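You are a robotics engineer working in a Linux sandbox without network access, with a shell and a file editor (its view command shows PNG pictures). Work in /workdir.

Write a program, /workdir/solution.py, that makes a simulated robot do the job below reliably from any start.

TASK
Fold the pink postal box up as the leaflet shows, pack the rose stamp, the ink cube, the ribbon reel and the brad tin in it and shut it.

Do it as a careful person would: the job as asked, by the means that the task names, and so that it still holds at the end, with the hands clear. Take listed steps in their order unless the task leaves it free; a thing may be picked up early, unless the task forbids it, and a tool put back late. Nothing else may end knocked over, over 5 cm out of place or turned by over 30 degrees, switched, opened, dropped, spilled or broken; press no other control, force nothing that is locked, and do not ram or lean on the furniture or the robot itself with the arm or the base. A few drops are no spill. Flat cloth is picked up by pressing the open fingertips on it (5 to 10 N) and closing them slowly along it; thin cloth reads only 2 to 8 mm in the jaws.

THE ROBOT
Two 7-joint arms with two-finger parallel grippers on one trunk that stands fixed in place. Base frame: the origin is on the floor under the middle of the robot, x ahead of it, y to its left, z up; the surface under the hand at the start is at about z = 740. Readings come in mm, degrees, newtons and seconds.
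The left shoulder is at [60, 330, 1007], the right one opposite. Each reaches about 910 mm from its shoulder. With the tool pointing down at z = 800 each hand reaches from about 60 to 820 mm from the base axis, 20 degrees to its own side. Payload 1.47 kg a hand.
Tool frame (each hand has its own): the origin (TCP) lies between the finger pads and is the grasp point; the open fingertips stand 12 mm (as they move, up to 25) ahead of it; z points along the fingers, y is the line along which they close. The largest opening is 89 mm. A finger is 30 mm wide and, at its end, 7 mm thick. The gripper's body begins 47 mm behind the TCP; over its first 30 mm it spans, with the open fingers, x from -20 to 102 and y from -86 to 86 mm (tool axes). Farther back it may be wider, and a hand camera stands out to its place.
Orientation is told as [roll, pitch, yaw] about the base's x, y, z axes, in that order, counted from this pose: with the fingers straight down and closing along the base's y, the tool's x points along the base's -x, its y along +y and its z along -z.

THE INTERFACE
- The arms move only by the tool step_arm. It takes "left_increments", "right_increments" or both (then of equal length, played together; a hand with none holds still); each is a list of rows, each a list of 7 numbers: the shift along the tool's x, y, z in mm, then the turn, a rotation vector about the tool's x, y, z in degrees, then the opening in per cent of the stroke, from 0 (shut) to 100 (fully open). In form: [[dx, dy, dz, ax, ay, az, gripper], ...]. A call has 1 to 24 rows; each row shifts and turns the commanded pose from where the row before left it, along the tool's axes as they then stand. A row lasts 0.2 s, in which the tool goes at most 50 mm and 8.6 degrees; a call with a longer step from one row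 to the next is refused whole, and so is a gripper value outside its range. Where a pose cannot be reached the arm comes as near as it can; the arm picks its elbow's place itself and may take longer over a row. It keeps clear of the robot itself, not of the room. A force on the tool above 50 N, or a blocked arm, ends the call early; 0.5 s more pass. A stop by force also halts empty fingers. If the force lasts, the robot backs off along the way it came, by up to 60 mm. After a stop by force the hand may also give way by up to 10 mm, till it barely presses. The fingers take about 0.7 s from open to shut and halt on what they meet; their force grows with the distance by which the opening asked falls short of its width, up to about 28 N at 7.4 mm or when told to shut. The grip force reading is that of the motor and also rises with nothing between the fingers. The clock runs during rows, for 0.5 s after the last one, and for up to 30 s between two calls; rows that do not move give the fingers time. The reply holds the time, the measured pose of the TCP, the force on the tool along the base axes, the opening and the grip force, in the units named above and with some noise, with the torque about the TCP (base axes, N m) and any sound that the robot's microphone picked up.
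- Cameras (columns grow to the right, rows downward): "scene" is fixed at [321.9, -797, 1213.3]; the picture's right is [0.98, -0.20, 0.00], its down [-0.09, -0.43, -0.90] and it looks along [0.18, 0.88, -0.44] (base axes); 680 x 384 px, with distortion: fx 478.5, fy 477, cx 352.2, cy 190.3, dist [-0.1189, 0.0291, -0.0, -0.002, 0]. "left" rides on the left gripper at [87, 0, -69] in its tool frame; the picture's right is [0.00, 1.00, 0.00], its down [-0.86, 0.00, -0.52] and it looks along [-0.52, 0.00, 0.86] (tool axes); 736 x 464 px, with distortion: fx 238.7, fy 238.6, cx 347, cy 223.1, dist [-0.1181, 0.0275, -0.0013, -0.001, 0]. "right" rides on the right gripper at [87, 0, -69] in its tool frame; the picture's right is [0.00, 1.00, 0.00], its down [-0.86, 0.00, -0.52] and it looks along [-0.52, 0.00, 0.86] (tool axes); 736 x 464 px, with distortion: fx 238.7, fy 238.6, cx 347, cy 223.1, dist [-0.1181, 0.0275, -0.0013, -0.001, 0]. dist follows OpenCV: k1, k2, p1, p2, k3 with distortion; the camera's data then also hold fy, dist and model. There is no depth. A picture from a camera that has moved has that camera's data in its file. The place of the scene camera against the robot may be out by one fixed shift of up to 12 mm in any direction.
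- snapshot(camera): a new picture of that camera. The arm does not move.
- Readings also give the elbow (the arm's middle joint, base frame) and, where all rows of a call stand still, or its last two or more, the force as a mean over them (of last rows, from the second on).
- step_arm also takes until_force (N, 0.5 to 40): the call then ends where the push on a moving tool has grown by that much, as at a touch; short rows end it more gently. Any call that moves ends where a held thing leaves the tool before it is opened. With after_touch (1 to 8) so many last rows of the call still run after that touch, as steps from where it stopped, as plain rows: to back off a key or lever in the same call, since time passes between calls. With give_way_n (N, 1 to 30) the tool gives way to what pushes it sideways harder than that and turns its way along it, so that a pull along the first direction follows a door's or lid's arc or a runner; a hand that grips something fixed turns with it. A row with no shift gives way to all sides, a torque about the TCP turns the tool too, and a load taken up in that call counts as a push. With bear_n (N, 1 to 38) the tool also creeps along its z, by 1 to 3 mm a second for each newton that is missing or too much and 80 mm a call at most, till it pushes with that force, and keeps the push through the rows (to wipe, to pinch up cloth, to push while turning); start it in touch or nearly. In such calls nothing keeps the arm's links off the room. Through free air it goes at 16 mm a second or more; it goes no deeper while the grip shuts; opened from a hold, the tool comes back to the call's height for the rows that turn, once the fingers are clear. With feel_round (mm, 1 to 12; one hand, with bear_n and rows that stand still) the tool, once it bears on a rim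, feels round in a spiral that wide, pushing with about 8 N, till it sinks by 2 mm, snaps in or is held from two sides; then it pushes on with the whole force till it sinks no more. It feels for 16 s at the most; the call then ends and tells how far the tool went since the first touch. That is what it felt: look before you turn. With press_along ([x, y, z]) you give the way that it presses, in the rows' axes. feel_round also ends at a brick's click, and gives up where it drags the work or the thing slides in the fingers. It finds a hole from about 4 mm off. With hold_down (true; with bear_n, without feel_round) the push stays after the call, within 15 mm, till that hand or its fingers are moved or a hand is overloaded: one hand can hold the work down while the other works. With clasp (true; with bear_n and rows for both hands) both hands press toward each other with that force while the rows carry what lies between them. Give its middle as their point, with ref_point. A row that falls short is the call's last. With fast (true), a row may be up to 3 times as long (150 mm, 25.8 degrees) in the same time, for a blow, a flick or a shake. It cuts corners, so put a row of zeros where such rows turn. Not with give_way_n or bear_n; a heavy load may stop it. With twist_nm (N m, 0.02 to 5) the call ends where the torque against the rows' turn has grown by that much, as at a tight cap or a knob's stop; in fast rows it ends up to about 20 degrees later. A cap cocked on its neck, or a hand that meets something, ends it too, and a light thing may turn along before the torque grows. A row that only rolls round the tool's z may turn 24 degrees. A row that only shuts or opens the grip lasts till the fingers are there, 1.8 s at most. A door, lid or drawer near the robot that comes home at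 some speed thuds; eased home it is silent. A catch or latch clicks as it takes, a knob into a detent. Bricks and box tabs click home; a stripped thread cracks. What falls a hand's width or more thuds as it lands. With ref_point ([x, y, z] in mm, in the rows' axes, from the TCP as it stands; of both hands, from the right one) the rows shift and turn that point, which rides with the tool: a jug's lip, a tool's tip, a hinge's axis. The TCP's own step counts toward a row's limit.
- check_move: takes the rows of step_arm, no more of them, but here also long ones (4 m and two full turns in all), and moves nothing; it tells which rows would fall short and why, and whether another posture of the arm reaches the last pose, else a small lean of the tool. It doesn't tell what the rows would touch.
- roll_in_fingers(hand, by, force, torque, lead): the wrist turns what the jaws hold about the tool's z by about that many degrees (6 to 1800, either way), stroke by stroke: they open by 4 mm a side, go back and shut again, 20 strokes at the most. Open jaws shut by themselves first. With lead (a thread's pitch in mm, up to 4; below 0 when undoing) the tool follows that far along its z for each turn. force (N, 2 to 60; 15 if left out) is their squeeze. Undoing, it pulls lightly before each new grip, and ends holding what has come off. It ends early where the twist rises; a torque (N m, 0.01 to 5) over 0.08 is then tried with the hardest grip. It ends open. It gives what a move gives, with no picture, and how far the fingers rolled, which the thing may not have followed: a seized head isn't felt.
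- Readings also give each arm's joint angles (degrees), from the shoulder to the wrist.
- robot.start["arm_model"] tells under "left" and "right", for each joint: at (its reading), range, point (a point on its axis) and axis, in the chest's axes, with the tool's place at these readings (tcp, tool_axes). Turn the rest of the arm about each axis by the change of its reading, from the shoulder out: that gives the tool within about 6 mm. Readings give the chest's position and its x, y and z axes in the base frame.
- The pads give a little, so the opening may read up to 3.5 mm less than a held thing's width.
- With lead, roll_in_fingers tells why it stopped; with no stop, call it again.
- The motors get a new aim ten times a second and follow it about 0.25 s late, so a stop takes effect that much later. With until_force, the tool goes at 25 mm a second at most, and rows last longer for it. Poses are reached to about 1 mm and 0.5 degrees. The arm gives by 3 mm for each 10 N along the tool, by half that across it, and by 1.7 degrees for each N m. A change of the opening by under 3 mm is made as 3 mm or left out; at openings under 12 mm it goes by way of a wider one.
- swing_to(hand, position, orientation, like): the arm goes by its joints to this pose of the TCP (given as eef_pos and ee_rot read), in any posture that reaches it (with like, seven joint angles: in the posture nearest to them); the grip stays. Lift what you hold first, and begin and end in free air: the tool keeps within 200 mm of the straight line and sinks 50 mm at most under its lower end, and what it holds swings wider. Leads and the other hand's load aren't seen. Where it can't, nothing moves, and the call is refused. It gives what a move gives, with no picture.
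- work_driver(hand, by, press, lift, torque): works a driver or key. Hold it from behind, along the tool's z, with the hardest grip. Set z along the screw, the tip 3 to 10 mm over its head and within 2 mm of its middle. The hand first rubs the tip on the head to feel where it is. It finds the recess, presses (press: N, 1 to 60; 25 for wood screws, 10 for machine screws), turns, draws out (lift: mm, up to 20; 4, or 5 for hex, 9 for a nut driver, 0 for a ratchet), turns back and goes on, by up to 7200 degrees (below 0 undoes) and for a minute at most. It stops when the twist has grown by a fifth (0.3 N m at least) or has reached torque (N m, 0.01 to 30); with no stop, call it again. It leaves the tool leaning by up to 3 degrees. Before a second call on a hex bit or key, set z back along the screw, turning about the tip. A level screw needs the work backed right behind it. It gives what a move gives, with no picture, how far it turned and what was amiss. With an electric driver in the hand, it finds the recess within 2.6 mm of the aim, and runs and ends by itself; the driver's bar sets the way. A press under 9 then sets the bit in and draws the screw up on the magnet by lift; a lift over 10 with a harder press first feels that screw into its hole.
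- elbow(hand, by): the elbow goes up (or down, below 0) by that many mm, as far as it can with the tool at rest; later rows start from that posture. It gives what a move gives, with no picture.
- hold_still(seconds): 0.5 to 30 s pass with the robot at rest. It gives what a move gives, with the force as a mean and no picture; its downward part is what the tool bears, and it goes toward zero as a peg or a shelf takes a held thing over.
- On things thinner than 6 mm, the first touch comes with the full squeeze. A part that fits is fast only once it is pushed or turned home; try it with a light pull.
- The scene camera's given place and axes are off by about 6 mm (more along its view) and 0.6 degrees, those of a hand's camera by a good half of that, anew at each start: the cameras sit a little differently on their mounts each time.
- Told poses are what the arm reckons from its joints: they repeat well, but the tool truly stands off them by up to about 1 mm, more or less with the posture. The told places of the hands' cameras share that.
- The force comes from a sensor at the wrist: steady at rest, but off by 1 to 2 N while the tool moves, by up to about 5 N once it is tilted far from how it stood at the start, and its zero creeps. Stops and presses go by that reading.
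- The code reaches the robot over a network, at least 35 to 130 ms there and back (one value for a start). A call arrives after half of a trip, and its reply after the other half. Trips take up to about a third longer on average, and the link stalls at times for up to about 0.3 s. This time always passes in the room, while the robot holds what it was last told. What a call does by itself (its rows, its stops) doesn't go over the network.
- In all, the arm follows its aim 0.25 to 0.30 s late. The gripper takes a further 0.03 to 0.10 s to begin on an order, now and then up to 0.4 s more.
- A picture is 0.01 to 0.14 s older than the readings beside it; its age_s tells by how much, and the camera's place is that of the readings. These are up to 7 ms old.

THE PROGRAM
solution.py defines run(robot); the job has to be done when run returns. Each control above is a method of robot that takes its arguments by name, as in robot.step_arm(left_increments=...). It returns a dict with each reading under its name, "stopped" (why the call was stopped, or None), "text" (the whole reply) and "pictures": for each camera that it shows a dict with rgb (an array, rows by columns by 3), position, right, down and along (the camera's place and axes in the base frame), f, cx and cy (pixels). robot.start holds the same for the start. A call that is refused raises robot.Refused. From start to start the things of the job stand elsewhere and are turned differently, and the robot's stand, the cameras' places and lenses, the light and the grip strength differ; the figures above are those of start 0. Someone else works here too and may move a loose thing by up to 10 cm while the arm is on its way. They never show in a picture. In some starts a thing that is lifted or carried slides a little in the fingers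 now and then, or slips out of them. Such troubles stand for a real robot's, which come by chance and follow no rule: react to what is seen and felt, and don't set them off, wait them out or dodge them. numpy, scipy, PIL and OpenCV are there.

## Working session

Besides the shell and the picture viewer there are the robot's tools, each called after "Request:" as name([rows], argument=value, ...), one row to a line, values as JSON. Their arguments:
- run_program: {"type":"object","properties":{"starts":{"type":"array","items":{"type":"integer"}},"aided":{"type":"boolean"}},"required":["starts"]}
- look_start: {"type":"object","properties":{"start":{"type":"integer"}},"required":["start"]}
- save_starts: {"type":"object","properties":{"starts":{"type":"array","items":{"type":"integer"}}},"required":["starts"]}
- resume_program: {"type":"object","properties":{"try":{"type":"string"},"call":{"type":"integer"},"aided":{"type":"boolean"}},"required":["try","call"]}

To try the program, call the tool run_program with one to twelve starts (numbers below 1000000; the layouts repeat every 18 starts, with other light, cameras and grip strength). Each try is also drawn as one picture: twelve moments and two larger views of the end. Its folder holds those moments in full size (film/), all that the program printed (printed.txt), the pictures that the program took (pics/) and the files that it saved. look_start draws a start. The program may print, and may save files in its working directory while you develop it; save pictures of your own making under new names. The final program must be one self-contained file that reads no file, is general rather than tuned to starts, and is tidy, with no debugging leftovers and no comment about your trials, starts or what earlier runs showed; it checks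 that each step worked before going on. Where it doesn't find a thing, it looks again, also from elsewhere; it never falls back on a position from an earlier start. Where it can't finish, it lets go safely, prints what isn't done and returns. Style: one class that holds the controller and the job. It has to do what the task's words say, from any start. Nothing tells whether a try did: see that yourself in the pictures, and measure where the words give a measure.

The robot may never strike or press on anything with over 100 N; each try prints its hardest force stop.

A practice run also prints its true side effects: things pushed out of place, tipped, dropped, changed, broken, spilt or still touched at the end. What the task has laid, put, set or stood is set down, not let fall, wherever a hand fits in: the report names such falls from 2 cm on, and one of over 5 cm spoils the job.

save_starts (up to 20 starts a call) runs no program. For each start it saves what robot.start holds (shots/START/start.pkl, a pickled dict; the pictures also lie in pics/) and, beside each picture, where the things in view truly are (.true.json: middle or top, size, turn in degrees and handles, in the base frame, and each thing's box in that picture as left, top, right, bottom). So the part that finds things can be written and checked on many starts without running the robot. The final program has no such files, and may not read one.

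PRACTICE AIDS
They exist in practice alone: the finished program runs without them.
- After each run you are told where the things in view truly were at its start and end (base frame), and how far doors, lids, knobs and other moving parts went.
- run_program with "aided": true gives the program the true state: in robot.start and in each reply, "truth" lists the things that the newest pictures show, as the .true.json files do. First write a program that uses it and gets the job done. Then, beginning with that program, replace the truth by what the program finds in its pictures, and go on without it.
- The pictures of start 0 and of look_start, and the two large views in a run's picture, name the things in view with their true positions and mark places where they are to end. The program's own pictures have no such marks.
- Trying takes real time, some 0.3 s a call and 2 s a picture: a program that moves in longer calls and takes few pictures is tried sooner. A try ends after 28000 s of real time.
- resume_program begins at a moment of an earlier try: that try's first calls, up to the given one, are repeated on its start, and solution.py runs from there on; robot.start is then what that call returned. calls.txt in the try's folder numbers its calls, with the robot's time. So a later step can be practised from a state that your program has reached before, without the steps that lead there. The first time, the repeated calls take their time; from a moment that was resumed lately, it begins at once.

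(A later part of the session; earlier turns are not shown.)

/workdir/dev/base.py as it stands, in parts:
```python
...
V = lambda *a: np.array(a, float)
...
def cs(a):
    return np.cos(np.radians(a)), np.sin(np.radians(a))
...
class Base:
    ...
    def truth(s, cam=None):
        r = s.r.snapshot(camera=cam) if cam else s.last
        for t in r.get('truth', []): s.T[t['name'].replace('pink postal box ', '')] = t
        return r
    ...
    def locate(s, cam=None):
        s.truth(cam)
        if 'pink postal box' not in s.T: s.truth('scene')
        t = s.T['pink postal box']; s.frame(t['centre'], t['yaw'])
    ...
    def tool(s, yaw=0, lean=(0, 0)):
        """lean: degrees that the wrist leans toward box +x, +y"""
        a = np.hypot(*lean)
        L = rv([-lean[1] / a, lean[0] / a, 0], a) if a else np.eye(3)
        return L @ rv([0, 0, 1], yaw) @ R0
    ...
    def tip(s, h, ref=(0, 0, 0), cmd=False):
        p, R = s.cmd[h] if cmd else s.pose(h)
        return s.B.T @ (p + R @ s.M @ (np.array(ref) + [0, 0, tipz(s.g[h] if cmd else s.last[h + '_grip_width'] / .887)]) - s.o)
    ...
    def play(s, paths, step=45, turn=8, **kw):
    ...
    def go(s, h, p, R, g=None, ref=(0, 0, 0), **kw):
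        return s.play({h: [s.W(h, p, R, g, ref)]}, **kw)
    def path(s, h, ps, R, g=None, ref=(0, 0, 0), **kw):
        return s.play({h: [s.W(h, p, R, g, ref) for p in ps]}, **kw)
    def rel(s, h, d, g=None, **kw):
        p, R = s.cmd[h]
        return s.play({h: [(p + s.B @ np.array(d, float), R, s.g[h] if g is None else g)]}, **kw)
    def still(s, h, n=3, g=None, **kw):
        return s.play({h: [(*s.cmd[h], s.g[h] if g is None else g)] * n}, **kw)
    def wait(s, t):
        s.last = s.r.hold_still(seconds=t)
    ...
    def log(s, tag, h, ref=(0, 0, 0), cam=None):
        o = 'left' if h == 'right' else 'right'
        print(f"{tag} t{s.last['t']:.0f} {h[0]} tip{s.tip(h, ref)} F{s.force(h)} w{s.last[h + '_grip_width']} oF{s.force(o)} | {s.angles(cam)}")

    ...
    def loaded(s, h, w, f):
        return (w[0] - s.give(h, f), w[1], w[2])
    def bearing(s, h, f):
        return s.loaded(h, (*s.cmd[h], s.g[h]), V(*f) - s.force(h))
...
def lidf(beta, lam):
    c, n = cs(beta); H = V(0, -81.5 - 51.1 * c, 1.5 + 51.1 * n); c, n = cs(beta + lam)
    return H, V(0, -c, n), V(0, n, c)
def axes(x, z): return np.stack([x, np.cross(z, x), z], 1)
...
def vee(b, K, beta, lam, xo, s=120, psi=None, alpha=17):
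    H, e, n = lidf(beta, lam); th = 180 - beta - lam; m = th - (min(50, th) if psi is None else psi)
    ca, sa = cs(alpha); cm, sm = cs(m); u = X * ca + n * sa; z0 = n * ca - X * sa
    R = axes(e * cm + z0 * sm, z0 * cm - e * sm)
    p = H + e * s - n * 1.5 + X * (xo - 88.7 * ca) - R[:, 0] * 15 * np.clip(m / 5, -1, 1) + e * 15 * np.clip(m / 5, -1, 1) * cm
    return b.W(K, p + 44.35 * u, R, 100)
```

Request:
resume_program(try="053_start17", call=219, aided=true)

```text
start 17: the program ran to its end; ended at 343 s after 10 calls; force stops 0; side effects: kit box lid is still touched; kit box right dust is still touched; picture: runs/055_start17/film.png
truly, at the start (base frame, mm): pink postal box middle [414.0, 24.0, 741.0], turned -171.0 degrees; rose stamp middle [601.0, -68.0, 750.0], turned 28.0 degrees; pink postal box inside top [415.0, 23.0, 743.0], turned -171.0 degrees; ink cube middle [623.0, 87.0, 750.0], turned 8.0 degrees; ribbon reel middle [641.0, -158.0, 750.0], turned 55.0 degrees; brad tin middle [613.0, -347.0, 750.0], turned 116.0 degrees; pink postal box lid flap middle [464.0, -278.0, 741.0], turned to 0.0 degrees (shut 90.0, open 0.0); pink postal box lid middle [448.0, -182.0, 741.0], turned to 0.0 degrees (shut 90.0, open 0.0); pink postal box right lid wing middle [353.0, -201.0, 741.0], turned to 0.0 degrees (shut 90.0, open 0.0); pink postal box front wall middle [397.0, 130.0, 741.0], turned to -0.0 degrees (shut 90.0, open 0.0); pink postal box wall top middle [393.0, 159.0, 741.0], turned to -0.0 degrees (shut 90.0, open 0.0); pink postal box inner wall middle [388.0, 187.0, 741.0], turned to -0.0 degrees (shut 90.0, open 0.0); pink postal box left lid wing middle [544.0, -170.0, 741.0], turned to 0.0 degrees (shut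 90.0, open 0.0); pink postal box right front ear middle [292.0, 113.0, 741.0], turned to -0.0 degrees (shut 90.0, open 0.0); pink postal box back wall middle [432.0, -82.0, 741.0], turned to -0.0 degrees (shut 90.0, open 0.0); pink postal box left front ear middle [503.0, 148.0, 741.0], turned to -0.0 degrees (shut 90.0, open 0.0)
truly, at the end (base frame, mm): pink postal box middle [425.0, 55.0, 741.0], turned -145.0 degrees; rose stamp middle [426.0, -3.0, 753.0], turned 125.0 degrees; ink cube middle [481.0, 35.0, 753.0], turned 125.0 degrees; ribbon reel middle [387.0, 56.0, 753.0], turned 78.0 degrees; brad tin middle [438.0, 89.0, 753.0], turned 99.0 degrees; pink postal box lid middle [446.0, 25.0, 855.0], turned to 35.2 degrees (shut 90.0, open 0.0); pink postal box right lid wing middle [369.0, -8.0, 846.0], turned to 73.4 degrees (shut 90.0, open 0.0); pink postal box lid flap middle [409.0, 79.0, 919.0], turned to 48.2 degrees (shut 90.0, open 0.0); pink postal box left lid wing middle [512.0, 88.0, 849.0], turned to 47.6 degrees (shut 90.0, open 0.0); pink postal box right side middle [358.0, 8.0, 767.0], turned to 89.3 degrees (shut 90.0, open 0.0); pink postal box back wall middle [472.0, -12.0, 767.0], turned to 90.5 degrees (shut 90.0, open 0.0); pink postal box right back ear middle [426.0, -39.0, 767.0], turned to 90.6 degrees (shut 90.0, open 0.0); pink postal box left side middle [492.0, 102.0, 767.0], turned to 89.7 degrees (shut 90.0, open 0.0); pink postal box wall top middle [380.0, 119.0, 792.0], turned to 91.0 degrees (shut 90.0, open 0.0); pink postal box inner wall middle [382.0, 116.0, 767.0], turned to 88.2 degrees (shut 90.0, open 0.0); pink postal box front wall middle [378.0, 122.0, 767.0], turned to 89.4 degrees (shut 90.0, open 0.0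)
truly, parts that move: pink postal box lid flap turns from 90 (shut) to 0 (open) degrees: 0 at the start, 0 to 48.2 on the way, 48.2 at the end; pink postal box lid turns from 90 (shut) to 0 (open) degrees: 0 at the start, 0 to 41.6 on the way, 35.2 at the end; pink postal box right lid wing turns from 90 (shut) to 0 (open) degrees: 0 at the start, 0 to 119.9 on the way, 73.4 at the end; pink postal box front wall turns from 90 (shut) to 0 (open) degrees: -0 at the start, -0 to 89.4 on the way, 89.4 at the end; pink postal box wall top turns from 90 (shut) to 0 (open) degrees: -0 at the start, -0 to 91 on the way, 91 at the end; pink postal box inner wall turns from 90 (shut) to 0 (open) degrees: -0 at the start, -0 to 88.2 on the way, 88.2 at the end; pink postal box left lid wing turns from 90 (shut) to 0 (open) degrees: 0 at the start, 0 to 49.3 on the way, 47.6 at the end; pink postal box right front ear turns from 90 (shut) to 0 (open) degrees: -0 at the start, -0 to -0 on the way, -0 at the end
F ready t339 l tip[-127.    12.8  109.7] F[0.2 0.5 0.2] w0.0 oF[1.2 0.6 1.5] | bw=90 llw=47 lid=42 lf=48 rlw=47 box 416,17,741 -161 t0
squeezed t342 l tip[-91.5   3.9 122.2] F[-11.7   1.9   0.9] w0.0 oF[13.2 -0.8  2.2] | bw=88 llw=49 lid=35 lf=48 rlw=120 box 405,20,743 -150 t1
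STOP stopped in row 3 (right hand): the held thing left the tool; the commanded pose is now the measured one
stopped t343 l tip[-86.   14.9 113.5] F[-0.6  0.4 -0.3] w0.0 oF[1.4 1.  1.6] | bw=90 llw=48 lid=35 lf=48 rlw=74 box 425,55,741 -145 t0
stopped t343 r tip[ 24.3  13.1 131.7] F[1.4 1.  1.6] w88.3 oF[-0.6  0.4 -0.3] | bw=90 llw=48 lid=35 lf=48 rlw=74 box 425,55,741 -145 t0
```

```bash
cd /workdir; ls runs/055_start17/pics | grep png; python3 -c "
from PIL import Image
import glob
fs=sorted(glob.glob('runs/055_start17/pics/*.png'))
ims=[Image.open(f) for f in fs if 'scene' not in f][:4]
W=Image.new('RGB',(1472,928))
for i,m in enumerate(ims): W.paste(m,((i%2)*736,(i//2)*464))
W.save('pics/t.png'); print([f for f in fs if 'scene' not in f][:4])
"
```

```text
264_scene.png
265_right.png
267_left.png
268_right.png
269_scene.png
271_left.png
272_right.png
273_scene.png
['runs/055_start17/pics/265_right.png', 'runs/055_start17/pics/267_left.png', 'runs/055_start17/pics/268_right.png', 'runs/055_start17/pics/271_left.png']
```

```bash
cd /workdir; python3 -c "
from PIL import Image
W=Image.new('RGB',(1472,928))
for i,f in enumerate(['267_left','268_right','271_left','272_right']): W.paste(Image.open(f'runs/055_start17/pics/{f}.png'),((i%2)*736,(i//2)*464))
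W.save('pics/t.png')
"
```

```text
(no output)
```

View /workdir/pics/t.png

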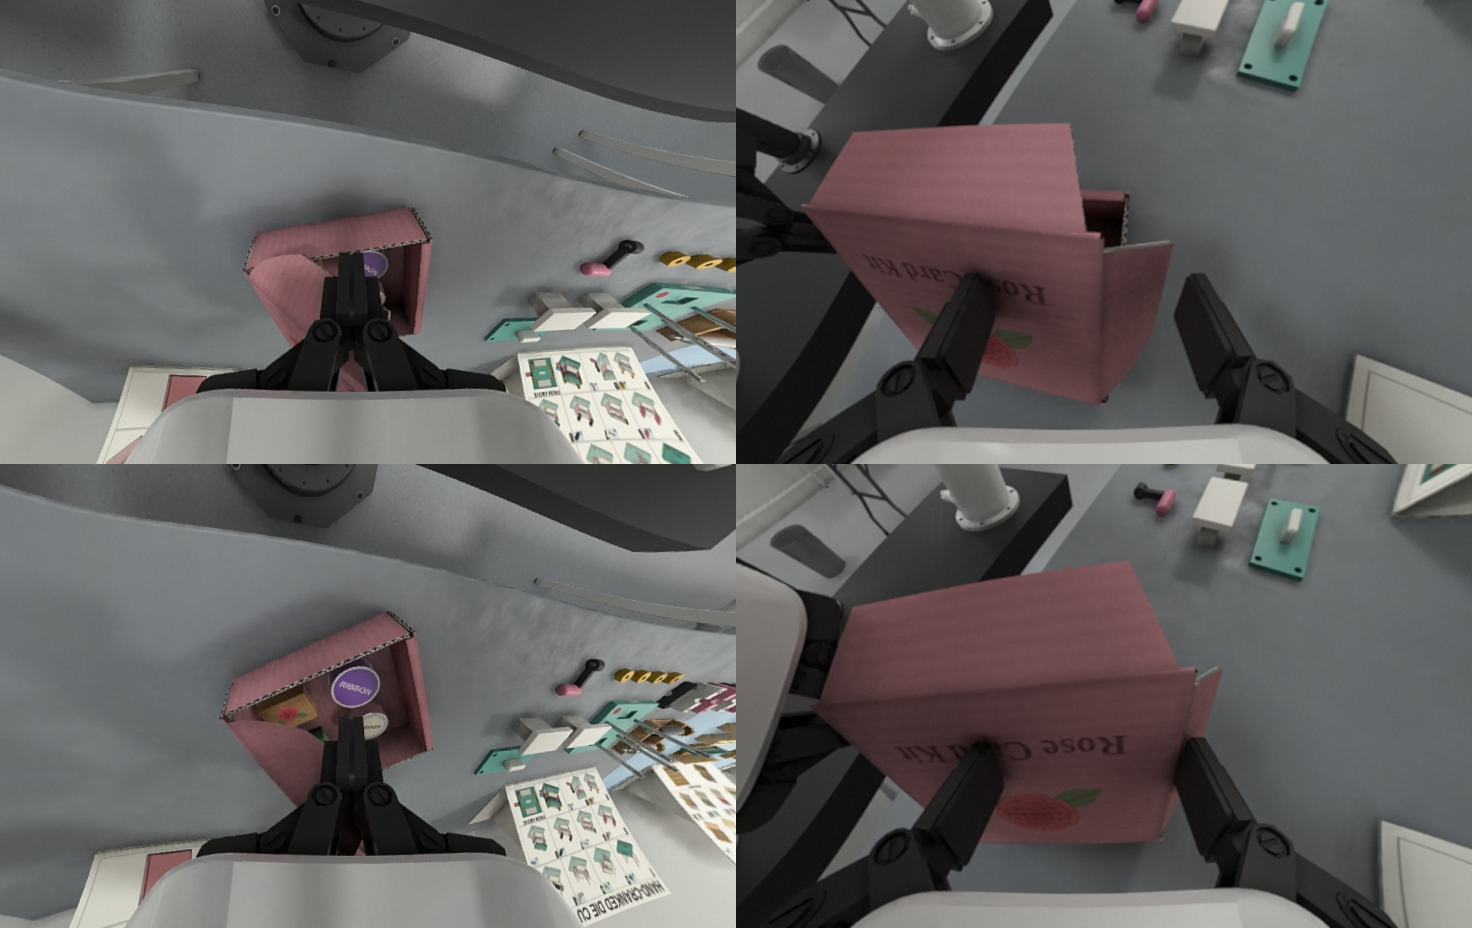

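```bash
cd /workdir
cat > dev/e.py <<'E'
def job(b, robot, F, K):
    b.mute = ['ear', 'front', 'inner', 'top', 'side']
    b.locate(K); b.g[F] = 0
    A = 35; H, e, n = lidf(A, 0)
    def wing(sx, w, s, g, r=30):
        c, m = cs(w); rad = X * sx * c + n * m
        return b.W(K, H + X * sx * 77 + e * s + rad * r, axes(rad, -e), g)
    arc = lambda sx, a, c, s, r: b.play({K: [wing(sx, w, s, 0, r) for w in np.linspace(a, c, int(abs(c - a) / 8) + 2)[1:]]})
    b.rel(K, [0, -60, -10]); b.rel(K, [0, -70, 70]); b.play({K: [wing(1, 0, 225, 60)]})
    b.play({K: [wing(1, 0, 118, 60, 38)]}, step=30); w0 = 0
    for hold in (0, 0, 5, 20, 60):
        b.still(K, 4, g=0); arc(1, w0, 110, 118, 38)
        for _ in range(2 * (hold > 0)): b.wait(hold / 2)
        b.log(f'max {hold}', K, cam=K); print(b.last[K + '_moment']); w0 = 66
        arc(1, 110, w0, 118, 38); b.still(K, 4, g=45); b.log('  rest', K, cam=K)
    b.wait(15); b.log('  later', K, cam=K)
    b.play({K: [wing(1, 66, 235, 45, 38), b.W(K, H + e * 235 + n * 30, axes(n, -e), 60), wing(-1, 45, 235, 60), wing(-1, 0, 225, 60, 42)]})
    b.play({K: [wing(-1, 0, 120, 60, 42)]}, step=30); b.still(K, 4, g=0); w0 = 0
    for w in (110, 125, 140, 150):
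        arc(-1, w0, w, 120, 42); w0 = w; b.log(f'at {w}', K, cam='all')
    b.wait(10); arc(-1, 150, 90, 120, 42); b.still(K, 4, g=45); b.log('  rest', K, cam='all')
E
cat dev/base.py dev/e.py > solution.py
```

```text
(no output)
```

Request:
resume_program(try="048_start17", call=99, aided=true)

```text
start 17: the program ran to its end; ended at 364 s after 68 calls; force stops 0; side effects: kit box front is still touched; kit box inner is still touched; picture: runs/056_start17/film.png
truly, at the start (base frame, mm): pink postal box middle [414.0, 24.0, 741.0], turned -171.0 degrees; rose stamp middle [601.0, -68.0, 750.0], turned 28.0 degrees; pink postal box inside top [415.0, 23.0, 743.0], turned -171.0 degrees; ink cube middle [623.0, 87.0, 750.0], turned 8.0 degrees; ribbon reel middle [641.0, -158.0, 750.0], turned 55.0 degrees; brad tin middle [613.0, -347.0, 750.0], turned 116.0 degrees; pink postal box lid flap middle [464.0, -278.0, 741.0], turned to 0.0 degrees (shut 90.0, open 0.0); pink postal box lid middle [448.0, -182.0, 741.0], turned to 0.0 degrees (shut 90.0, open 0.0); pink postal box right lid wing middle [353.0, -201.0, 741.0], turned to 0.0 degrees (shut 90.0, open 0.0); pink postal box front wall middle [397.0, 130.0, 741.0], turned to -0.0 degrees (shut 90.0, open 0.0); pink postal box wall top middle [393.0, 159.0, 741.0], turned to -0.0 degrees (shut 90.0, open 0.0); pink postal box inner wall middle [388.0, 187.0, 741.0], turned to -0.0 degrees (shut 90.0, open 0.0); pink postal box left lid wing middle [544.0, -170.0, 741.0], turned to 0.0 degrees (shut 90.0, open 0.0); pink postal box right front ear middle [292.0, 113.0, 741.0], turned to -0.0 degrees (shut 90.0, open 0.0); pink postal box back wall middle [432.0, -82.0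, 741.0], turned to -0.0 degrees (shut 90.0, open 0.0); pink postal box left front ear middle [503.0, 148.0, 741.0], turned to -0.0 degrees (shut 90.0, open 0.0)
truly, at the end (base frame, mm): pink postal box middle [413.0, 24.0, 742.0], turned -171.0 degrees; rose stamp middle [601.0, -68.0, 750.0], turned 28.0 degrees; pink postal box inside top [413.0, 22.0, 743.0], turned -171.0 degrees; ink cube middle [623.0, 87.0, 750.0], turned 8.0 degrees; ribbon reel middle [641.0, -158.0, 750.0], turned 55.0 degrees; brad tin middle [613.0, -347.0, 750.0], turned 116.0 degrees; pink postal box wall top middle [401.0, 101.0, 792.0], turned to 92.3 degrees (shut 90.0, open 0.0); pink postal box front wall middle [400.0, 105.0, 767.0], turned to 89.6 degrees (shut 90.0, open 0.0); pink postal box inner wall middle [401.0, 98.0, 767.0], turned to 88.3 degrees (shut 90.0, open 0.0); pink postal box right lid wing middle [365.0, -166.0, 830.0], turned to 88.7 degrees (shut 90.0, open 0.0); pink postal box lid flap middle [455.0, -246.0, 856.0], turned to -23.3 degrees (shut 90.0, open 0.0); pink postal box lid middle [442.0, -162.0, 811.0], turned to -1.0 degrees (shut 90.0, open 0.0); pink postal box right side middle [333.0, 11.0, 767.0], turned to 91.3 degrees (shut 90.0, open 0.0); pink postal box left side middle [494.0, 37.0, 767.0], turned to 89.5 degrees (shut 90.0, open 0.0); pink postal box right back ear middle [373.0, -61.0, 766.0], turned to 90.7 degrees (shut 90.0, open 0.0); pink postal box left back ear middle [478.0, -45.0, 767.0], turned to 90.3 degrees (shut 90.0, open 0.0)
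truly, parts that move: pink postal box lid flap turns from 90 (shut) to 0 (open) degrees: 0 at the start, -43.4 to 1.5 on the way, -23.3 at the end; pink postal box lid turns from 90 (shut) to 0 (open) degrees: 0 at the start, -2.1 to 0.9 on the way, -1 at the end; pink postal box right lid wing turns from 90 (shut) to 0 (open) degrees: 0 at the start, -0.2 to 148.8 on the way, 88.7 at the end; pink postal box front wall turns from 90 (shut) to 0 (open) degrees: -0 at the start, -0 to 90.2 on the way, 89.6 at the end; pink postal box wall top turns from 90 (shut) to 0 (open) degrees: -0 at the start, -0 to 92.7 on the way, 92.3 at the end; pink postal box inner wall turns from 90 (shut) to 0 (open) degrees: -0 at the start, -0 to 88.3 on the way, 88.3 at the end; pink postal box left lid wing turns from 90 (shut) to 0 (open) degrees: 0 at the start, 0 to 109.2 on the way, 64 at the end; pink postal box right front ear turns from 90 (shut) to 0 (open) degrees: -0 at the start, -0 to -0 on the way, -0 at the end
max 0 t194 r tip[  63.5 -200.1  127.9] F[0.2 2.6 0.5] w3.2 oF[ 1.1 -1.5  4.9] | llw=109 lf=1 box 414,22,742 -171 t1
[-0.19, 0.08, -0.05]
  rest t198 r tip[  92.  -200.7  127.9] F[0.1 1.1 1.3] w40.0 oF[ 0.8 -0.2  4.3] | llw=54 lf=1 box 414,23,742 -171 t0
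max 0 t202 r tip[  63.6 -199.8  128.1] F[-0.3  2.4  1. ] w3.2 oF[ 1.7 -0.6  4. ] | llw=109 lid=1 lf=1 box 415,23,742 -171 t0
[-0.25, 0.1, -0.04]
  rest t206 r tip[  92.1 -200.8  127.9] F[-0.1  1.2  1.1] w40.0 oF[0.3 1.  8.9] | llw=57 lf=1 box 414,23,741 -171 t0
max 5 t216 r tip[  63.5 -199.8  127.8] F[-0.8  2.1  1.1] w3.2 oF[ 1.9 -0.2  5.6] | llw=109 lf=1 box 415,23,742 -171 t0
[-0.14, 0.11, -0.04]
  rest t220 r tip[  92.1 -201.   127.2] F[0.1 1.2 1.3] w40.0 oF[ 1.2 -0.2  3.5] | llw=64 lf=1 box 413,23,741 -171 t0
max 20 t244 r tip[  63.3 -199.4  128.2] F[-0.   2.3  0.5] w3.2 oF[-0.1 -0.1  4.4] | llw=109 lf=1 box 415,23,742 -171 t0
[-0.18, 0.07, -0.04]
  rest t248 r tip[  92.2 -200.7  127.9] F[0.3 1.4 1.4] w40.0 oF[ 0.3 -0.9  3.9] | llw=64 lid=-1 lf=1 box 413,23,742 -171 t0
max 60 t313 r tip[  63.7 -199.2  128.1] F[-0.3  2.1  0.8] w3.2 oF[ 0.1  0.8 11. ] | llw=109 lid=-1 lf=1 box 415,23,742 -171 t0
[-0.25, 0.11, -0.02]
  rest t317 r tip[  92.4 -200.6  128.2] F[0.6 1.3 1.2] w40.0 oF[ 1.6 -0.1  5.2] | llw=64 lid=-2 lf=1 box 413,24,741 -171 t0
  later t333 r tip[  92.4 -200.6  128.2] F[0.6 1.4 1.2] w40.0 oF[ 1.2 -0.1  4.2] | llw=64 lid=-2 lf=1 box 413,24,742 -171 t0
at 110 t344 r tip[ -63.5 -199.   131.8] F[-0.1  2.2  0.5] w3.2 oF[-0.7 -0.1  5. ] | llw=64 lid=-1 lf=1 rlw=110 box 414,23,743 -171 t1
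at 125 t346 r tip[ -53.5 -202.   127.6] F[-0.4  2.3  0.5] w3.2 oF[-0.1 -0.9  4.7] | llw=64 lid=-1 lf=-8 rlw=124 box 414,23,743 -171 t1
at 140 t347 r tip[ -45.7 -206.1  121.4] F[-0.9  1.5  1. ] w3.2 oF[ 0.5 -0.9  6. ] | llw=64 lid=-1 lf=-30 rlw=139 box 414,23,743 -171 t1
at 150 t348 r tip[ -41.5 -210.2  116.5] F[-0.7  1.7  0.8] w3.2 oF[ 0.7 -0.8  6.1] | llw=64 lid=-2 lf=-43 rlw=149 box 414,23,743 -171 t1
  rest t363 r tip[ -77.6 -198.9  134.2] F[0.9 1.4 1.1] w40.0 oF[0.8 0.6 5.5] | lid=-1 lf=-23 rlw=89 box 413,24,742 -171 t0
```

```bash
cd /workdir
cat > dev/e.py <<'E'
def job(b, robot, F, K):
    b.mute = ['ear', 'front', 'inner', 'top']
    b.locate(K); b.g[F] = 0
    A = 35; H, e, n = lidf(A, 0)
    def wing(sx, w, s, g, r=30):
        c, m = cs(w); rad = X * sx * c + n * m
        return b.W(K, H + X * sx * 77 + e * s + rad * r, axes(rad, -e), g)
    arc = lambda sx, a, c, s, r: b.play({K: [wing(sx, w, s, 0, r) for w in np.linspace(a, c, int(abs(c - a) / 8) + 2)[1:]]})
    b.play({K: [wing(-1, 90, 235, 45, 42), wing(1, 64, 235, 45, 44), wing(1, 64, 120, 45, 44)]}); b.still(K, 4, g=0)
    arc(1, 64, 154, 120, 44); b.wait(6); b.log('154', K, cam='all'); arc(1, 154, 92, 120, 44); b.still(K, 3, g=35)
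    b.play({K: [wing(1, 92, 235, 35, 44)]}); b.log('WING', K, cam='all')
    def flap(A, phi, r, g):
        H, e, n = lidf(A, 0); c, m = cs(phi); rad = e * c + n * m
        return b.W(K, H + e * 152.9 + rad * r, axes(X, -rad), g)
    b.play({K: [b.W(K, H + e * 235 + n * 15, axes(n, -e), 60), flap(A, -10, 80, 70)]})
    b.play({K: [flap(A, -10, 10, 70)]}, step=30); b.still(K, 4, g=0); b.log('pinch', K, cam=K)
    b.play({K: [flap(A - 17 * f, -10 + 125 * f, 10, 0) for f in np.linspace(0, 1, 14)[1:]]}); b.wait(4); b.log('115', K, cam='all')
    b.play({K: [flap(18 + 15 * f, 115 - 48 * f, 10, 0) for f in np.linspace(0, 1, 7)[1:]]}); b.still(K, 3, g=30)
    b.play({K: [flap(33, 67, 80, 30)]}); b.log('FLAP', K, cam='all')
    b.still(F, 2, g=35); b.go(F, [0, 78.3, 100], b.tool(0)); b.log('free', F, cam='all')
    b.play({F: [b.W(F, [-40, 130, 130], b.tool(y)) for y in (90, 180, 270)], K: [b.W(K, [0, -260, 230], b.tool(-135), 60), b.W(K, [30, -370, 200], b.tool(-90, (15, -50)), 100)]})
    RF = b.tool(270, (0, 38)); b.locate(F)
    v = lambda A, xo=100, s=90: vee(b, K, min(A, 89), max(0, A - 89), xo, s)
    b.play({F: [b.W(F, [-81.5, 100, 120], RF, 35), b.W(F, [-81.5, 37, 40], RF, 35)], K: [v(20, s=215), v(20, s=170), v(20)]})
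    b.still(F, 3, g=0); b.play({F: [b.bearing(F, Z * 8)]}); b.log('pinch', F, cam='all')
    b.play({K: [v(A) for A in range(27, 126, 7)]}); b.log('125', K, cam='all')
    st = b.play({K: [v(A) for A in (129, 133, 137)]}, until_force=8); b.log('137', K, cam='all')
    if st: return
    b.still(F, 2, g=30); b.path(F, [[-81.5, 65, 76], [-81.5, 130, 110]], RF); b.log('F off', F, cam='all')
    st = b.play({K: [v(A) for A in (141, 145, 150, 155)]}, until_force=8); b.log('155', K, cam='all')
E
cat dev/base.py dev/e.py > solution.py; python3 dev/mock.py 2>&1 | tail -3
```

```text
mock ok 26 calls 61 s; last: 155 t61 r tip[57.6  4.  80.2] F[ 4.1 -7.4  6. ] w88.7 oF[ 4.
```

Request:
resume_program(try="056_start17", call=167, aided=true)

```text
start 17: the program ran to its end; ended at 435 s after 61 calls; force stops 0; side effects: kit box lid is still touched; picture: runs/057_start17/film.png
truly, at the start (base frame, mm): pink postal box middle [414.0, 24.0, 741.0], turned -171.0 degrees; rose stamp middle [601.0, -68.0, 750.0], turned 28.0 degrees; pink postal box inside top [415.0, 23.0, 743.0], turned -171.0 degrees; ink cube middle [623.0, 87.0, 750.0], turned 8.0 degrees; ribbon reel middle [641.0, -158.0, 750.0], turned 55.0 degrees; brad tin middle [613.0, -347.0, 750.0], turned 116.0 degrees; pink postal box lid flap middle [464.0, -278.0, 741.0], turned to 0.0 degrees (shut 90.0, open 0.0); pink postal box lid middle [448.0, -182.0, 741.0], turned to 0.0 degrees (shut 90.0, open 0.0); pink postal box right lid wing middle [353.0, -201.0, 741.0], turned to 0.0 degrees (shut 90.0, open 0.0); pink postal box front wall middle [397.0, 130.0, 741.0], turned to -0.0 degrees (shut 90.0, open 0.0); pink postal box wall top middle [393.0, 159.0, 741.0], turned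 to -0.0 degrees (shut 90.0, open 0.0); pink postal box inner wall middle [388.0, 187.0, 741.0], turned to -0.0 degrees (shut 90.0, open 0.0); pink postal box left lid wing middle [544.0, -170.0, 741.0], turned to 0.0 degrees (shut 90.0, open 0.0); pink postal box right front ear middle [292.0, 113.0, 741.0], turned to -0.0 degrees (shut 90.0, open 0.0); pink postal box back wall middle [432.0, -82.0, 741.0], turned to -0.0 degrees (shut 90.0, open 0.0); pink postal box left front ear middle [503.0, 148.0, 741.0], turned to -0.0 degrees (shut 90.0, open 0.0)
truly, at the end (base frame, mm): pink postal box middle [371.0, 173.0, 742.0], turned -163.0 degrees; rose stamp middle [601.0, -68.0, 750.0], turned 28.0 degrees; pink postal box inside top [371.0, 171.0, 743.0], turned -163.0 degrees; ink cube middle [623.0, 87.0, 750.0], turned 8.0 degrees; ribbon reel middle [641.0, -158.0, 750.0], turned 55.0 degrees; brad tin middle [613.0, -347.0, 750.0], turned 116.0 degrees; pink postal box left lid wing middle [481.0, 78.0, 864.0], turned to 86.1 degrees (shut 90.0, open 0.0); pink postal box lid middle [411.0, 39.0, 854.0], turned to 15.2 degrees (shut 90.0, open 0.0); pink postal box right side middle [293.0, 149.0, 767.0], turned to 90.3 degrees (shut 90.0, open 0.0); pink postal box left back ear middle [444.0, 113.0, 767.0], turned to 89.9 degrees (shut 90.0, open 0.0); pink postal box back wall middle [399.0, 80.0, 762.0], turned to 53.5 degrees (shut 90.0, open 0.0); pink postal box lid flap middle [415.0, 26.0, 940.0], turned to 65.0 degrees (shut 90.0, open 0.0); pink postal box wall top middle [348.0, 248.0, 792.0], turned to 90.7 degrees (shut 90.0, open 0.0); pink postal box right lid wing middle [332.0, 33.0, 864.0], turned to 88.6 degrees (shut 90.0, open 0.0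); pink postal box right back ear middle [343.0, 83.0, 767.0], turned to 90.4 degrees (shut 90.0, open 0.0); pink postal box inner wall middle [349.0, 244.0, 767.0], turned to 88.5 degrees (shut 90.0, open 0.0)
truly, parts that move: pink postal box lid flap turns from 90 (shut) to 0 (open) degrees: 0 at the start, -43.4 to 114.2 on the way, 65 at the end; pink postal box lid turns from 90 (shut) to 0 (open) degrees: 0 at the start, -2.1 to 34 on the way, 15.2 at the end; pink postal box right lid wing turns from 90 (shut) to 0 (open) degrees: 0 at the start, -0.2 to 148.8 on the way, 88.6 at the end; pink postal box front wall turns from 90 (shut) to 0 (open) degrees: -0 at the start, -0 to 90.2 on the way, 89.4 at the end; pink postal box wall top turns from 90 (shut) to 0 (open) degrees: -0 at the start, -0 to 92.7 on the way, 90.7 at the end; pink postal box inner wall turns from 90 (shut) to 0 (open) degrees: -0 at the start, -0 to 88.5 on the way, 88.5 at the end; pink postal box left lid wing turns from 90 (shut) to 0 (open) degrees: 0 at the start, 0 to 146.4 on the way, 86.1 at the end; pink postal box right front ear turns from 90 (shut) to 0 (open) degrees: -0 at the start, -0 to 89.6 on the way, 89.6 at the end
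154 t378 r tip[  37.6 -209.8  115.1] F[0.6 2.3 0.4] w3.8 oF[-0.3 -1.   4.9] | llw=146 ls=90 lid=-2 lf=-35 rlw=89 rs=91 box 415,24,742 -170 t1
WING t383 r tip[  74.9 -289.7  201.5] F[0.5 1.4 1.4] w30.7 oF[-1.9  1.   5.7] | bw=32 llw=86 ls=90 lf=-23 rs=91 box 413,24,742 -171 t0
pinch t390 r tip[  -0.8 -254.2  120.5] F[0.8 0.9 1.9] w3.2 oF[-0.1  0.3  3.6] | llw=86 ls=90 lf=-10 rlw=89 rs=91 box 413,25,741 -171 t0
115 t402 r tip[   0.2 -268.7   71.1] F[ 0.4 -2.3  1.4] w2.9 oF[0.3 2.1 4.3] | llw=86 ls=90 lf=114 rlw=89 rs=91 box 413,26,741 -171 t0
FLAP t406 r tip[  -0.3 -238.6  191.1] F[0.7 0.7 0.3] w26.9 oF[-0.4  0.4  1.5] | llw=86 ls=90 lf=65 rlw=89 rs=91 box 413,25,741 -171 t0
free t409 l tip[-0.2 78.7 98.1] F[-0.4  0.3  0.2] w31.7 oF[0.5 0.4 0.1] | llw=86 ls=90 lf=65 rlw=89 rs=91 box 413,25,741 -171 t0
pinch t423 l tip[-81.9  38.3  38.5] F[ 1.2 -1.9  8.1] w3.2 oF[0.4 1.1 1.2] | llw=86 lid=-1 lf=65 rlw=89 rs=91 box 409,48,743 -171 t1
125 t427 r tip[ 58.  -22.1 121.4] F[2.1 0.4 2.1] w89.0 oF[ 0.4  5.6 11.1] | bw=90 llw=86 ls=90 lid=20 lf=65 rlw=89 rs=90 box 409,50,742 -171 t0
137 t428 r tip[ 57.2  -8.  106.4] F[1.8 0.4 1.9] w89.0 oF[0.5 4.4 8.8] | bw=90 llw=86 ls=90 lid=34 lf=65 rlw=89 rs=90 box 408,50,742 -171 t0
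F off t432 l tip[-81.5 130.8 109. ] F[-0.4  0.5 -0.2] w26.9 oF[1.3 1.  0.8] | bw=56 llw=86 lid=15 lf=65 rlw=89 rs=90 box 378,153,741 -165 t0
155 t434 r tip[57.3  5.  81.4] F[0.9 0.6 0.8] w89.0 oF[-0.9  0.3  0.1] | bw=54 llw=86 lid=15 lf=65 rlw=89 rs=90 box 371,173,742 -163 t0
```

```bash
cd /workdir; grep -n " 40[6-9]\.\| 41[0-2]\." runs/057_start17/calls.txt; cat > dev/e.py <<'E'
def pack(b, h, name, spot, yaw, y0):
    b.truth('scene'); t = b.T[name]; p = b.B.T @ (V(*t['centre']) - b.o); w = t['size'][1]
    iy = t['yaw'] - np.degrees(np.arctan2(b.B[1, 0], b.B[0, 0]))
    gy = y0 if name in ('ribbon reel', 'brad tin') else y0 + (iy - y0 + 90) % 180 - 90
    R = b.tool(gy); g = (w + 24) / .887
    b.path(h, [[*b.tip(h)[:2], 200], [*p[:2], 200], [*p[:2], 130]], R, g)
    b.truth(h); p = b.B.T @ (V(*b.T[name]['centre']) - b.o)
    b.path(h, [[*p[:2], 60], [*p[:2], 5]], R, g)
    b.still(h, 2, g=(w - 8) / .887)
    b.rel(h, [0, 0, 195]); R = b.tool(yaw)
    b.path(h, [[*spot, 200], [*spot, 30], [*spot, 12], [*spot, 8.5]], R)
    b.still(h, 2, g=(w + 7) / .887); b.rel(h, [0, 0, 190]); b.log('put', h, cam=h)
    print(b.B.T @ (V(*b.T[name]['centre']) - b.o))
def job(b, robot, F, K):
    b.mute = ['ear', 'front', 'inner', 'top']
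    b.locate(F)
    b.play({F: [b.W(F, [0, 270, 180], b.tool(45), 60)], K: [b.W(K, [0, -240, 260], b.tool(-135), 60), b.W(K, [0, -230, 260], b.tool(-90), 60)]})
    pack(b, K, 'rose stamp', (-33, -47), -90, -90)
    b.go(K, [0, -280, 260], b.tool(-90))
    pack(b, F, 'ink cube', (33, -47), 90, 45)
    b.go(F, [0, 270, 180], b.tool(45))
    pack(b, K, 'ribbon reel', (-32, 25), -45, -45)
    pack(b, K, 'brad tin', (34, 24), -135, -90)
    b.go(K, [0, -280, 260], b.tool(-180)); b.log('packed', K, cam='all')
    b.locate(); RF = b.tool(0, (0, 50)); up = V(0, -7, 0)
    b.path(F, [[0, 160, 110], [0, 95, 40], [0, 83.5, 40]], RF, 0, up)
    def lid(A, s, lean, g=0):
        H, e, n = lidf(min(A, 89), max(0, A - 89)); R = b.tool(-180, (0, -lean)); half = g * .887 / 2
        tips = [V(0, -half - d, 0) for d in ((0, 7) if g else (-7, 7))]
        ref = max(tips, key=lambda r: (R @ r) @ n)
        return b.W(K, H + e * s - n * 1.5, R, g, ref)
    b.play({K: [lid(25, 260, 30), lid(18, 220, 60), lid(18, 135, 60)]}); b.log('under', K, cam='all')
    b.play({K: [lid(A, np.interp(A, [30, 60, 115], [135, 130, 62]), np.interp(A, [30, 70, 120], [60, 65, 50])) for A in range(25, 116, 6)]}); b.log('115', K, cam='all')
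    def back(A):
        H, e, n = lidf(89, A - 89); P = H + e * np.interp(A, [115, 155], [62, 66]) - n * 1.5
        d = P - V(0, -83.5 - np.interp(A, [115, 155], [14, 0]), 38); gap = np.linalg.norm(d)
        return b.W(K, P, b.tool(-180, (0, -np.degrees(np.arctan2(d[2], d[1])))), gap / .887, (0, -gap / 2, 0))
    b.play({K: [lid(118, 62, 52, g) for g in (20, 40, 60, 80)] + [back(121)]}); b.log('121', K, cam='all')
    for As in [(125, 129, 133, 137), (141, 145, 150, 155)]:
        st = b.play({K: [back(A) for A in As]}, until_force=10); b.log(f'{As[-1]}', K, cam='all')
        if st: return
    def flap(A, f, r=25, off=0):
        H, e, n = lidf(89, A - 89); c, m = cs(f)
        return b.W(F, H + e * 152.9 + (e * c + n * m) * r + (e * m - n * c) * (1.5 + off), b.tool(0, (0, 22)), 0, up)
    b.play({F: [b.W(F, [0, 125, 60], RF, 0, up), b.W(F, [0, 125, 100], b.tool(0, (0, 30)), 0, up), flap(155, 55, 30, 15)]}); b.log('F up', F, cam='all')
    b.play({F: [b.loaded(F, flap(155, f), Y * (f - 60) / 9) for f in (65, 75, 85, 93, 101)]}); b.log('tucked', F, cam='all')
    As = (158, 161, 164, 167)
    st = b.play({F: [b.loaded(F, flap(A, 101), Y * 4.5) for A in As], K: [back(A) for A in As]}, until_force=12); b.log('167', F, cam='all')
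    b.rel(F, [0, 10, 6]); b.rel(F, [0, 20, 40]); b.log('F off', F, cam='all')
    st = b.play({K: [back(A) for A in (170, 173, 176, 179, 181)]}, until_force=12); b.wait(3); b.log('181', K, cam='all')
    b.rel(K, [0, -8, 10]); b.rel(K, [0, -40, 60]); b.log('K off', K, cam='all'); b.wait(10); b.log('later', K, cam='all')
E
cat dev/base.py dev/e.py > solution.py; python3 dev/mock.py 2>&1 | tail -3
```

```text
194:194 406.1 s step_arm
195:195 406.2 s snapshot
196:196 406.4 s snapshot
197:197 406.4 s snapshot
198:198 407.9 s step_arm
199:199 408.9 s step_arm
200:200 409.0 s snapshot
201:201 409.1 s snapshot
202:202 409.2 s snapshot
mock ok 46 calls 97 s; last: later t97 r tip[  0.  -97.9 115.5] F[ 4.1 -7.4  6. ] w68.766
```

Request:
resume_program(try="057_start17", call=199, aided=true)

```text
start 17: the program ran to its end; ended at 525 s after 100 calls; force stops 0; side effects: kit box lid is still touched; picture: runs/058_start17/film.png
truly, at the start (base frame, mm): pink postal box middle [414.0, 24.0, 741.0], turned -171.0 degrees; rose stamp middle [601.0, -68.0, 750.0], turned 28.0 degrees; pink postal box inside top [415.0, 23.0, 743.0], turned -171.0 degrees; ink cube middle [623.0, 87.0, 750.0], turned 8.0 degrees; ribbon reel middle [641.0, -158.0, 750.0], turned 55.0 degrees; brad tin middle [613.0, -347.0, 750.0], turned 116.0 degrees; pink postal box lid flap middle [464.0, -278.0, 741.0], turned to 0.0 degrees (shut 90.0, open 0.0); pink postal box lid middle [448.0, -182.0, 741.0], turned to 0.0 degrees (shut 90.0, open 0.0); pink postal box right lid wing middle [353.0, -201.0, 741.0], turned to 0.0 degrees (shut 90.0, open 0.0); pink postal box front wall middle [397.0, 130.0, 741.0], turned to -0.0 degrees (shut 90.0, open 0.0);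 pink postal box wall top middle [393.0, 159.0, 741.0], turned to -0.0 degrees (shut 90.0, open 0.0); pink postal box inner wall middle [388.0, 187.0, 741.0], turned to -0.0 degrees (shut 90.0, open 0.0); pink postal box left lid wing middle [544.0, -170.0, 741.0], turned to 0.0 degrees (shut 90.0, open 0.0); pink postal box right front ear middle [292.0, 113.0, 741.0], turned to -0.0 degrees (shut 90.0, open 0.0); pink postal box back wall middle [432.0, -82.0, 741.0], turned to -0.0 degrees (shut 90.0, open 0.0); pink postal box left front ear middle [503.0, 148.0, 741.0], turned to -0.0 degrees (shut 90.0, open 0.0)
truly, at the end (base frame, mm): pink postal box middle [389.0, 180.0, 741.0], turned -172.0 degrees; rose stamp middle [363.0, 129.0, 753.0], turned 98.0 degrees; pink postal box inside top [389.0, 179.0, 743.0], turned -172.0 degrees; ink cube middle [429.0, 139.0, 753.0], turned 98.0 degrees; ribbon reel middle [355.0, 198.0, 753.0], turned 54.0 degrees; brad tin middle [420.0, 207.0, 753.0], turned 70.0 degrees; pink postal box lid flap middle [418.0, -23.0, 916.0], turned to 65.0 degrees (shut 90.0, open 0.0); pink postal box lid middle [412.0, 17.0, 838.0], turned to 2.0 degrees (shut 90.0, open 0.0); pink postal box left lid wing middle [488.0, 41.0, 853.0], turned to 86.1 degrees (shut 90.0, open 0.0); pink postal box right lid wing middle [334.0, 19.0, 853.0], turned to 88.6 degrees (shut 90.0, open 0.0); pink postal box wall top middle [378.0, 258.0, 792.0], turned to 90.6 degrees (shut 90.0, open 0.0); pink postal box back wall middle [403.0, 83.0, 761.0], turned to 48.0 degrees (shut 90.0, open 0.0); pink postal box inner wall middle [378.0, 254.0, 767.0], turned to 88.6 degrees (shut 90.0, open 0.0); pink postal box front wall middle [377.0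, 261.0, 767.0], turned to 89.4 degrees (shut 90.0, open 0.0); pink postal box left front ear middle [430.0, 266.0, 767.0], turned to 89.6 degrees (shut 90.0, open 0.0); pink postal box left back ear middle [453.0, 111.0, 767.0], turned to 90.1 degrees (shut 90.0, open 0.0)
truly, parts that move: pink postal box lid flap turns from 90 (shut) to 0 (open) degrees: 0 at the start, -35.1 to 114.2 on the way, 65 at the end; pink postal box lid turns from 90 (shut) to 0 (open) degrees: 0 at the start, -1.7 to 4.9 on the way, 2 at the end; pink postal box right lid wing turns from 90 (shut) to 0 (open) degrees: 0 at the start, 0 to 88.7 on the way, 88.6 at the end; pink postal box front wall turns from 90 (shut) to 0 (open) degrees: -0 at the start, -0 to 89.9 on the way, 89.4 at the end; pink postal box wall top turns from 90 (shut) to 0 (open) degrees: -0 at the start, -0 to 92.3 on the way, 90.6 at the end; pink postal box inner wall turns from 90 (shut) to 0 (open) degrees: -0 at the start, -0 to 88.6 on the way, 88.6 at the end; pink postal box left lid wing turns from 90 (shut) to 0 (open) degrees: 0 at the start, 0 to 146.4 on the way, 86.1 at the end; pink postal box right front ear turns from 90 (shut) to 0 (open) degrees: -0 at the start, -0 to -0 on the way, -0 at the end
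put t428 r tip[-32.8 -47.5 199.2] F[0.7 0.5 0.3] w42.9 oF[-0.6  0.2  0.1] | bw=29 llw=86 ls=90 rlw=89 rs=91 box 413,25,741 -171 t0
[-33.7 -46.3  13. ]
put t446 l tip[ 32.7 -46.7 198.4] F[-0.1  0.   0.3] w41.6 oF[0.6 0.6 0. ] | bw=29 llw=86 ls=90 lf=65 rlw=89 rs=91 box 413,25,741 -171 t0
[ 33.3 -45.8  13. ]
put t464 r tip[-31.5  25.5 201.2] F[ 0.3  0.6 -0.1] w57.0 oF[-0.5  0.2  0. ] | bw=29 ls=90 rs=91 box 413,25,741 -171 t0
[-31.8  23.3  13. ]
put t480 r tip[ 34.5  22.9 200.2] F[ 0.8  0.3 -0.3] w50.9 oF[-0.6  0.2  0.2] | bw=29 ls=90 rs=91 box 413,25,741 -171 t0
[34. 23. 13.]
packed t482 r tip[  -0.4 -280.4  260. ] F[ 0.8  0.6 -0.1] w50.9 oF[-0.1  0.4  0. ] | llw=86 lf=65 rlw=89 box 413,25,741 -171 t0
SHORT left 159 
under t487 r tip[  -0.5 -263.1   51.2] F[0.9 2.1 0.9] w0.0 oF[-0.3  0.2  0.2] | bw=29 llw=86 lf=65 rlw=89 box 413,25,741 -171 t0
115 t491 r tip[  0.  -63.1 103. ] F[0.7 0.9 0.9] w0.0 oF[-0.3  0.4  0. ] | bw=54 llw=86 lid=3 lf=65 rlw=89 box 396,135,741 -171 t0
121 t493 r tip[ -0.3 -73.8  72.1] F[0.8 1.1 1. ] w81.9 oF[-0.3  0.2  0.1] | bw=55 llw=86 lid=3 lf=65 rlw=89 box 396,136,741 -171 t0
137 t496 r tip[ -0.3 -63.7  67.7] F[0.7 1.  0.9] w79.4 oF[-0.5  0.2 -0.1] | bw=60 llw=86 lid=4 lf=65 rlw=89 box 396,137,741 -171 t0
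155 t498 r tip[ -0.  -54.4  59.8] F[0.6 0.7 0.9] w74.9 oF[-0.4 -0.  -0.1] | bw=66 llw=86 lid=5 lf=65 rlw=89 box 396,137,741 -171 t0
SHORT left 135 , 1.0]]
F up t500 l tip[ 17.3 191.2 215. ] F[-0.2  0.2 -0.2] w0.0 oF[0.7 0.8 0.5] | bw=66 llw=86 ls=90 lid=4 lf=65 rlw=89 rs=91 box 395,138,741 -171 t0
SHORT left 137 
tucked t502 l tip[ 19.8 174.1 182.6] F[-0.3  0.2  0.2] w0.0 oF[0.7 0.9 0.7] | bw=66 llw=86 lid=4 lf=65 rlw=89 box 395,138,741 -171 t0
SHORT left 146 
167 t504 l tip[ 11.5 189.8 155.5] F[-0.4  0.6  0.3] w0.0 oF[0.8 0.5 0.7] | bw=71 llw=86 lid=5 rlw=89 box 395,140,741 -171 t0
SHORT left 146 
SHORT left 138 
F off t506 l tip[ 12.5 200.4 209.5] F[-0.1  0.2 -0.5] w0.0 oF[0.7 0.5 0.3] | bw=70 llw=86 ls=90 lid=5 lf=65 rlw=89 rs=91 box 395,141,741 -171 t0
181 t511 r tip[ -0.3 -51.2  45.2] F[0.6 0.4 0. ] w68.8 oF[-0.4  0.3 -0.2] | bw=62 llw=86 lid=4 lf=65 rlw=89 box 389,180,741 -172 t0
K off t514 r tip[ -1.1 -98.1 115.3] F[0.5 0.5 0.3] w68.8 oF[-0.5  0.4  0.2] | bw=48 llw=86 lid=2 lf=65 rlw=89 box 389,180,741 -172 t0
later t524 r tip[ -0.8 -98.6 115. ] F[0.5 0.5 0.4] w68.8 oF[-0.2  0.4  0. ] | bw=48 llw=86 lid=2 lf=65 rlw=89 box 389,180,741 -172 t0
```

```bash
cd /workdir; grep -n " 48[1-3]\." runs/058_start17/calls.txt; python3 - <<'E'
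s=open('dev/e.py').read()
i=s.index('def job'); j=s.index("    b.locate(); RF")
s=s[:i]+"def job(b, robot, F, K):\n    b.mute = ['ear', 'front', 'inner', 'top']\n    b.locate(F); b.path(F, [[0, 230, 180]], b.tool(120), 0); b.path(F, [[0, 200, 160]], b.tool(180), 0)\n"+s[j:]
s=s.replace("b.tool(0, (0, 50)); up = V(0, -7, 0)","b.tool(180, (0, 50)); up = V(0, 7, 0)").replace("b.tool(0, (0, 22))","b.tool(180, (0, 22))").replace("b.tool(0, (0, 30))","b.tool(180, (0, 30))")
s=s.replace("b.log('under', K, cam='all')","b.log('under', K, cam='all'); print(b.last[F + '_joint angles'], b.last[K + '_joint angles'])")
open('dev/e.py','w').write(s)
E
cat dev/base.py dev/e.py > solution.py; python3 dev/mock.py 2>&1 | tail -3
```

```text
244:244 482.4 s step_arm
245:245 482.5 s snapshot
246:246 482.7 s snapshot
247:247 482.8 s snapshot
mock ok 17 calls 45 s; last: later t45 r tip[ -0.  -97.9 115.5] F[ 4.1 -7.4  6. ] w68.766
```

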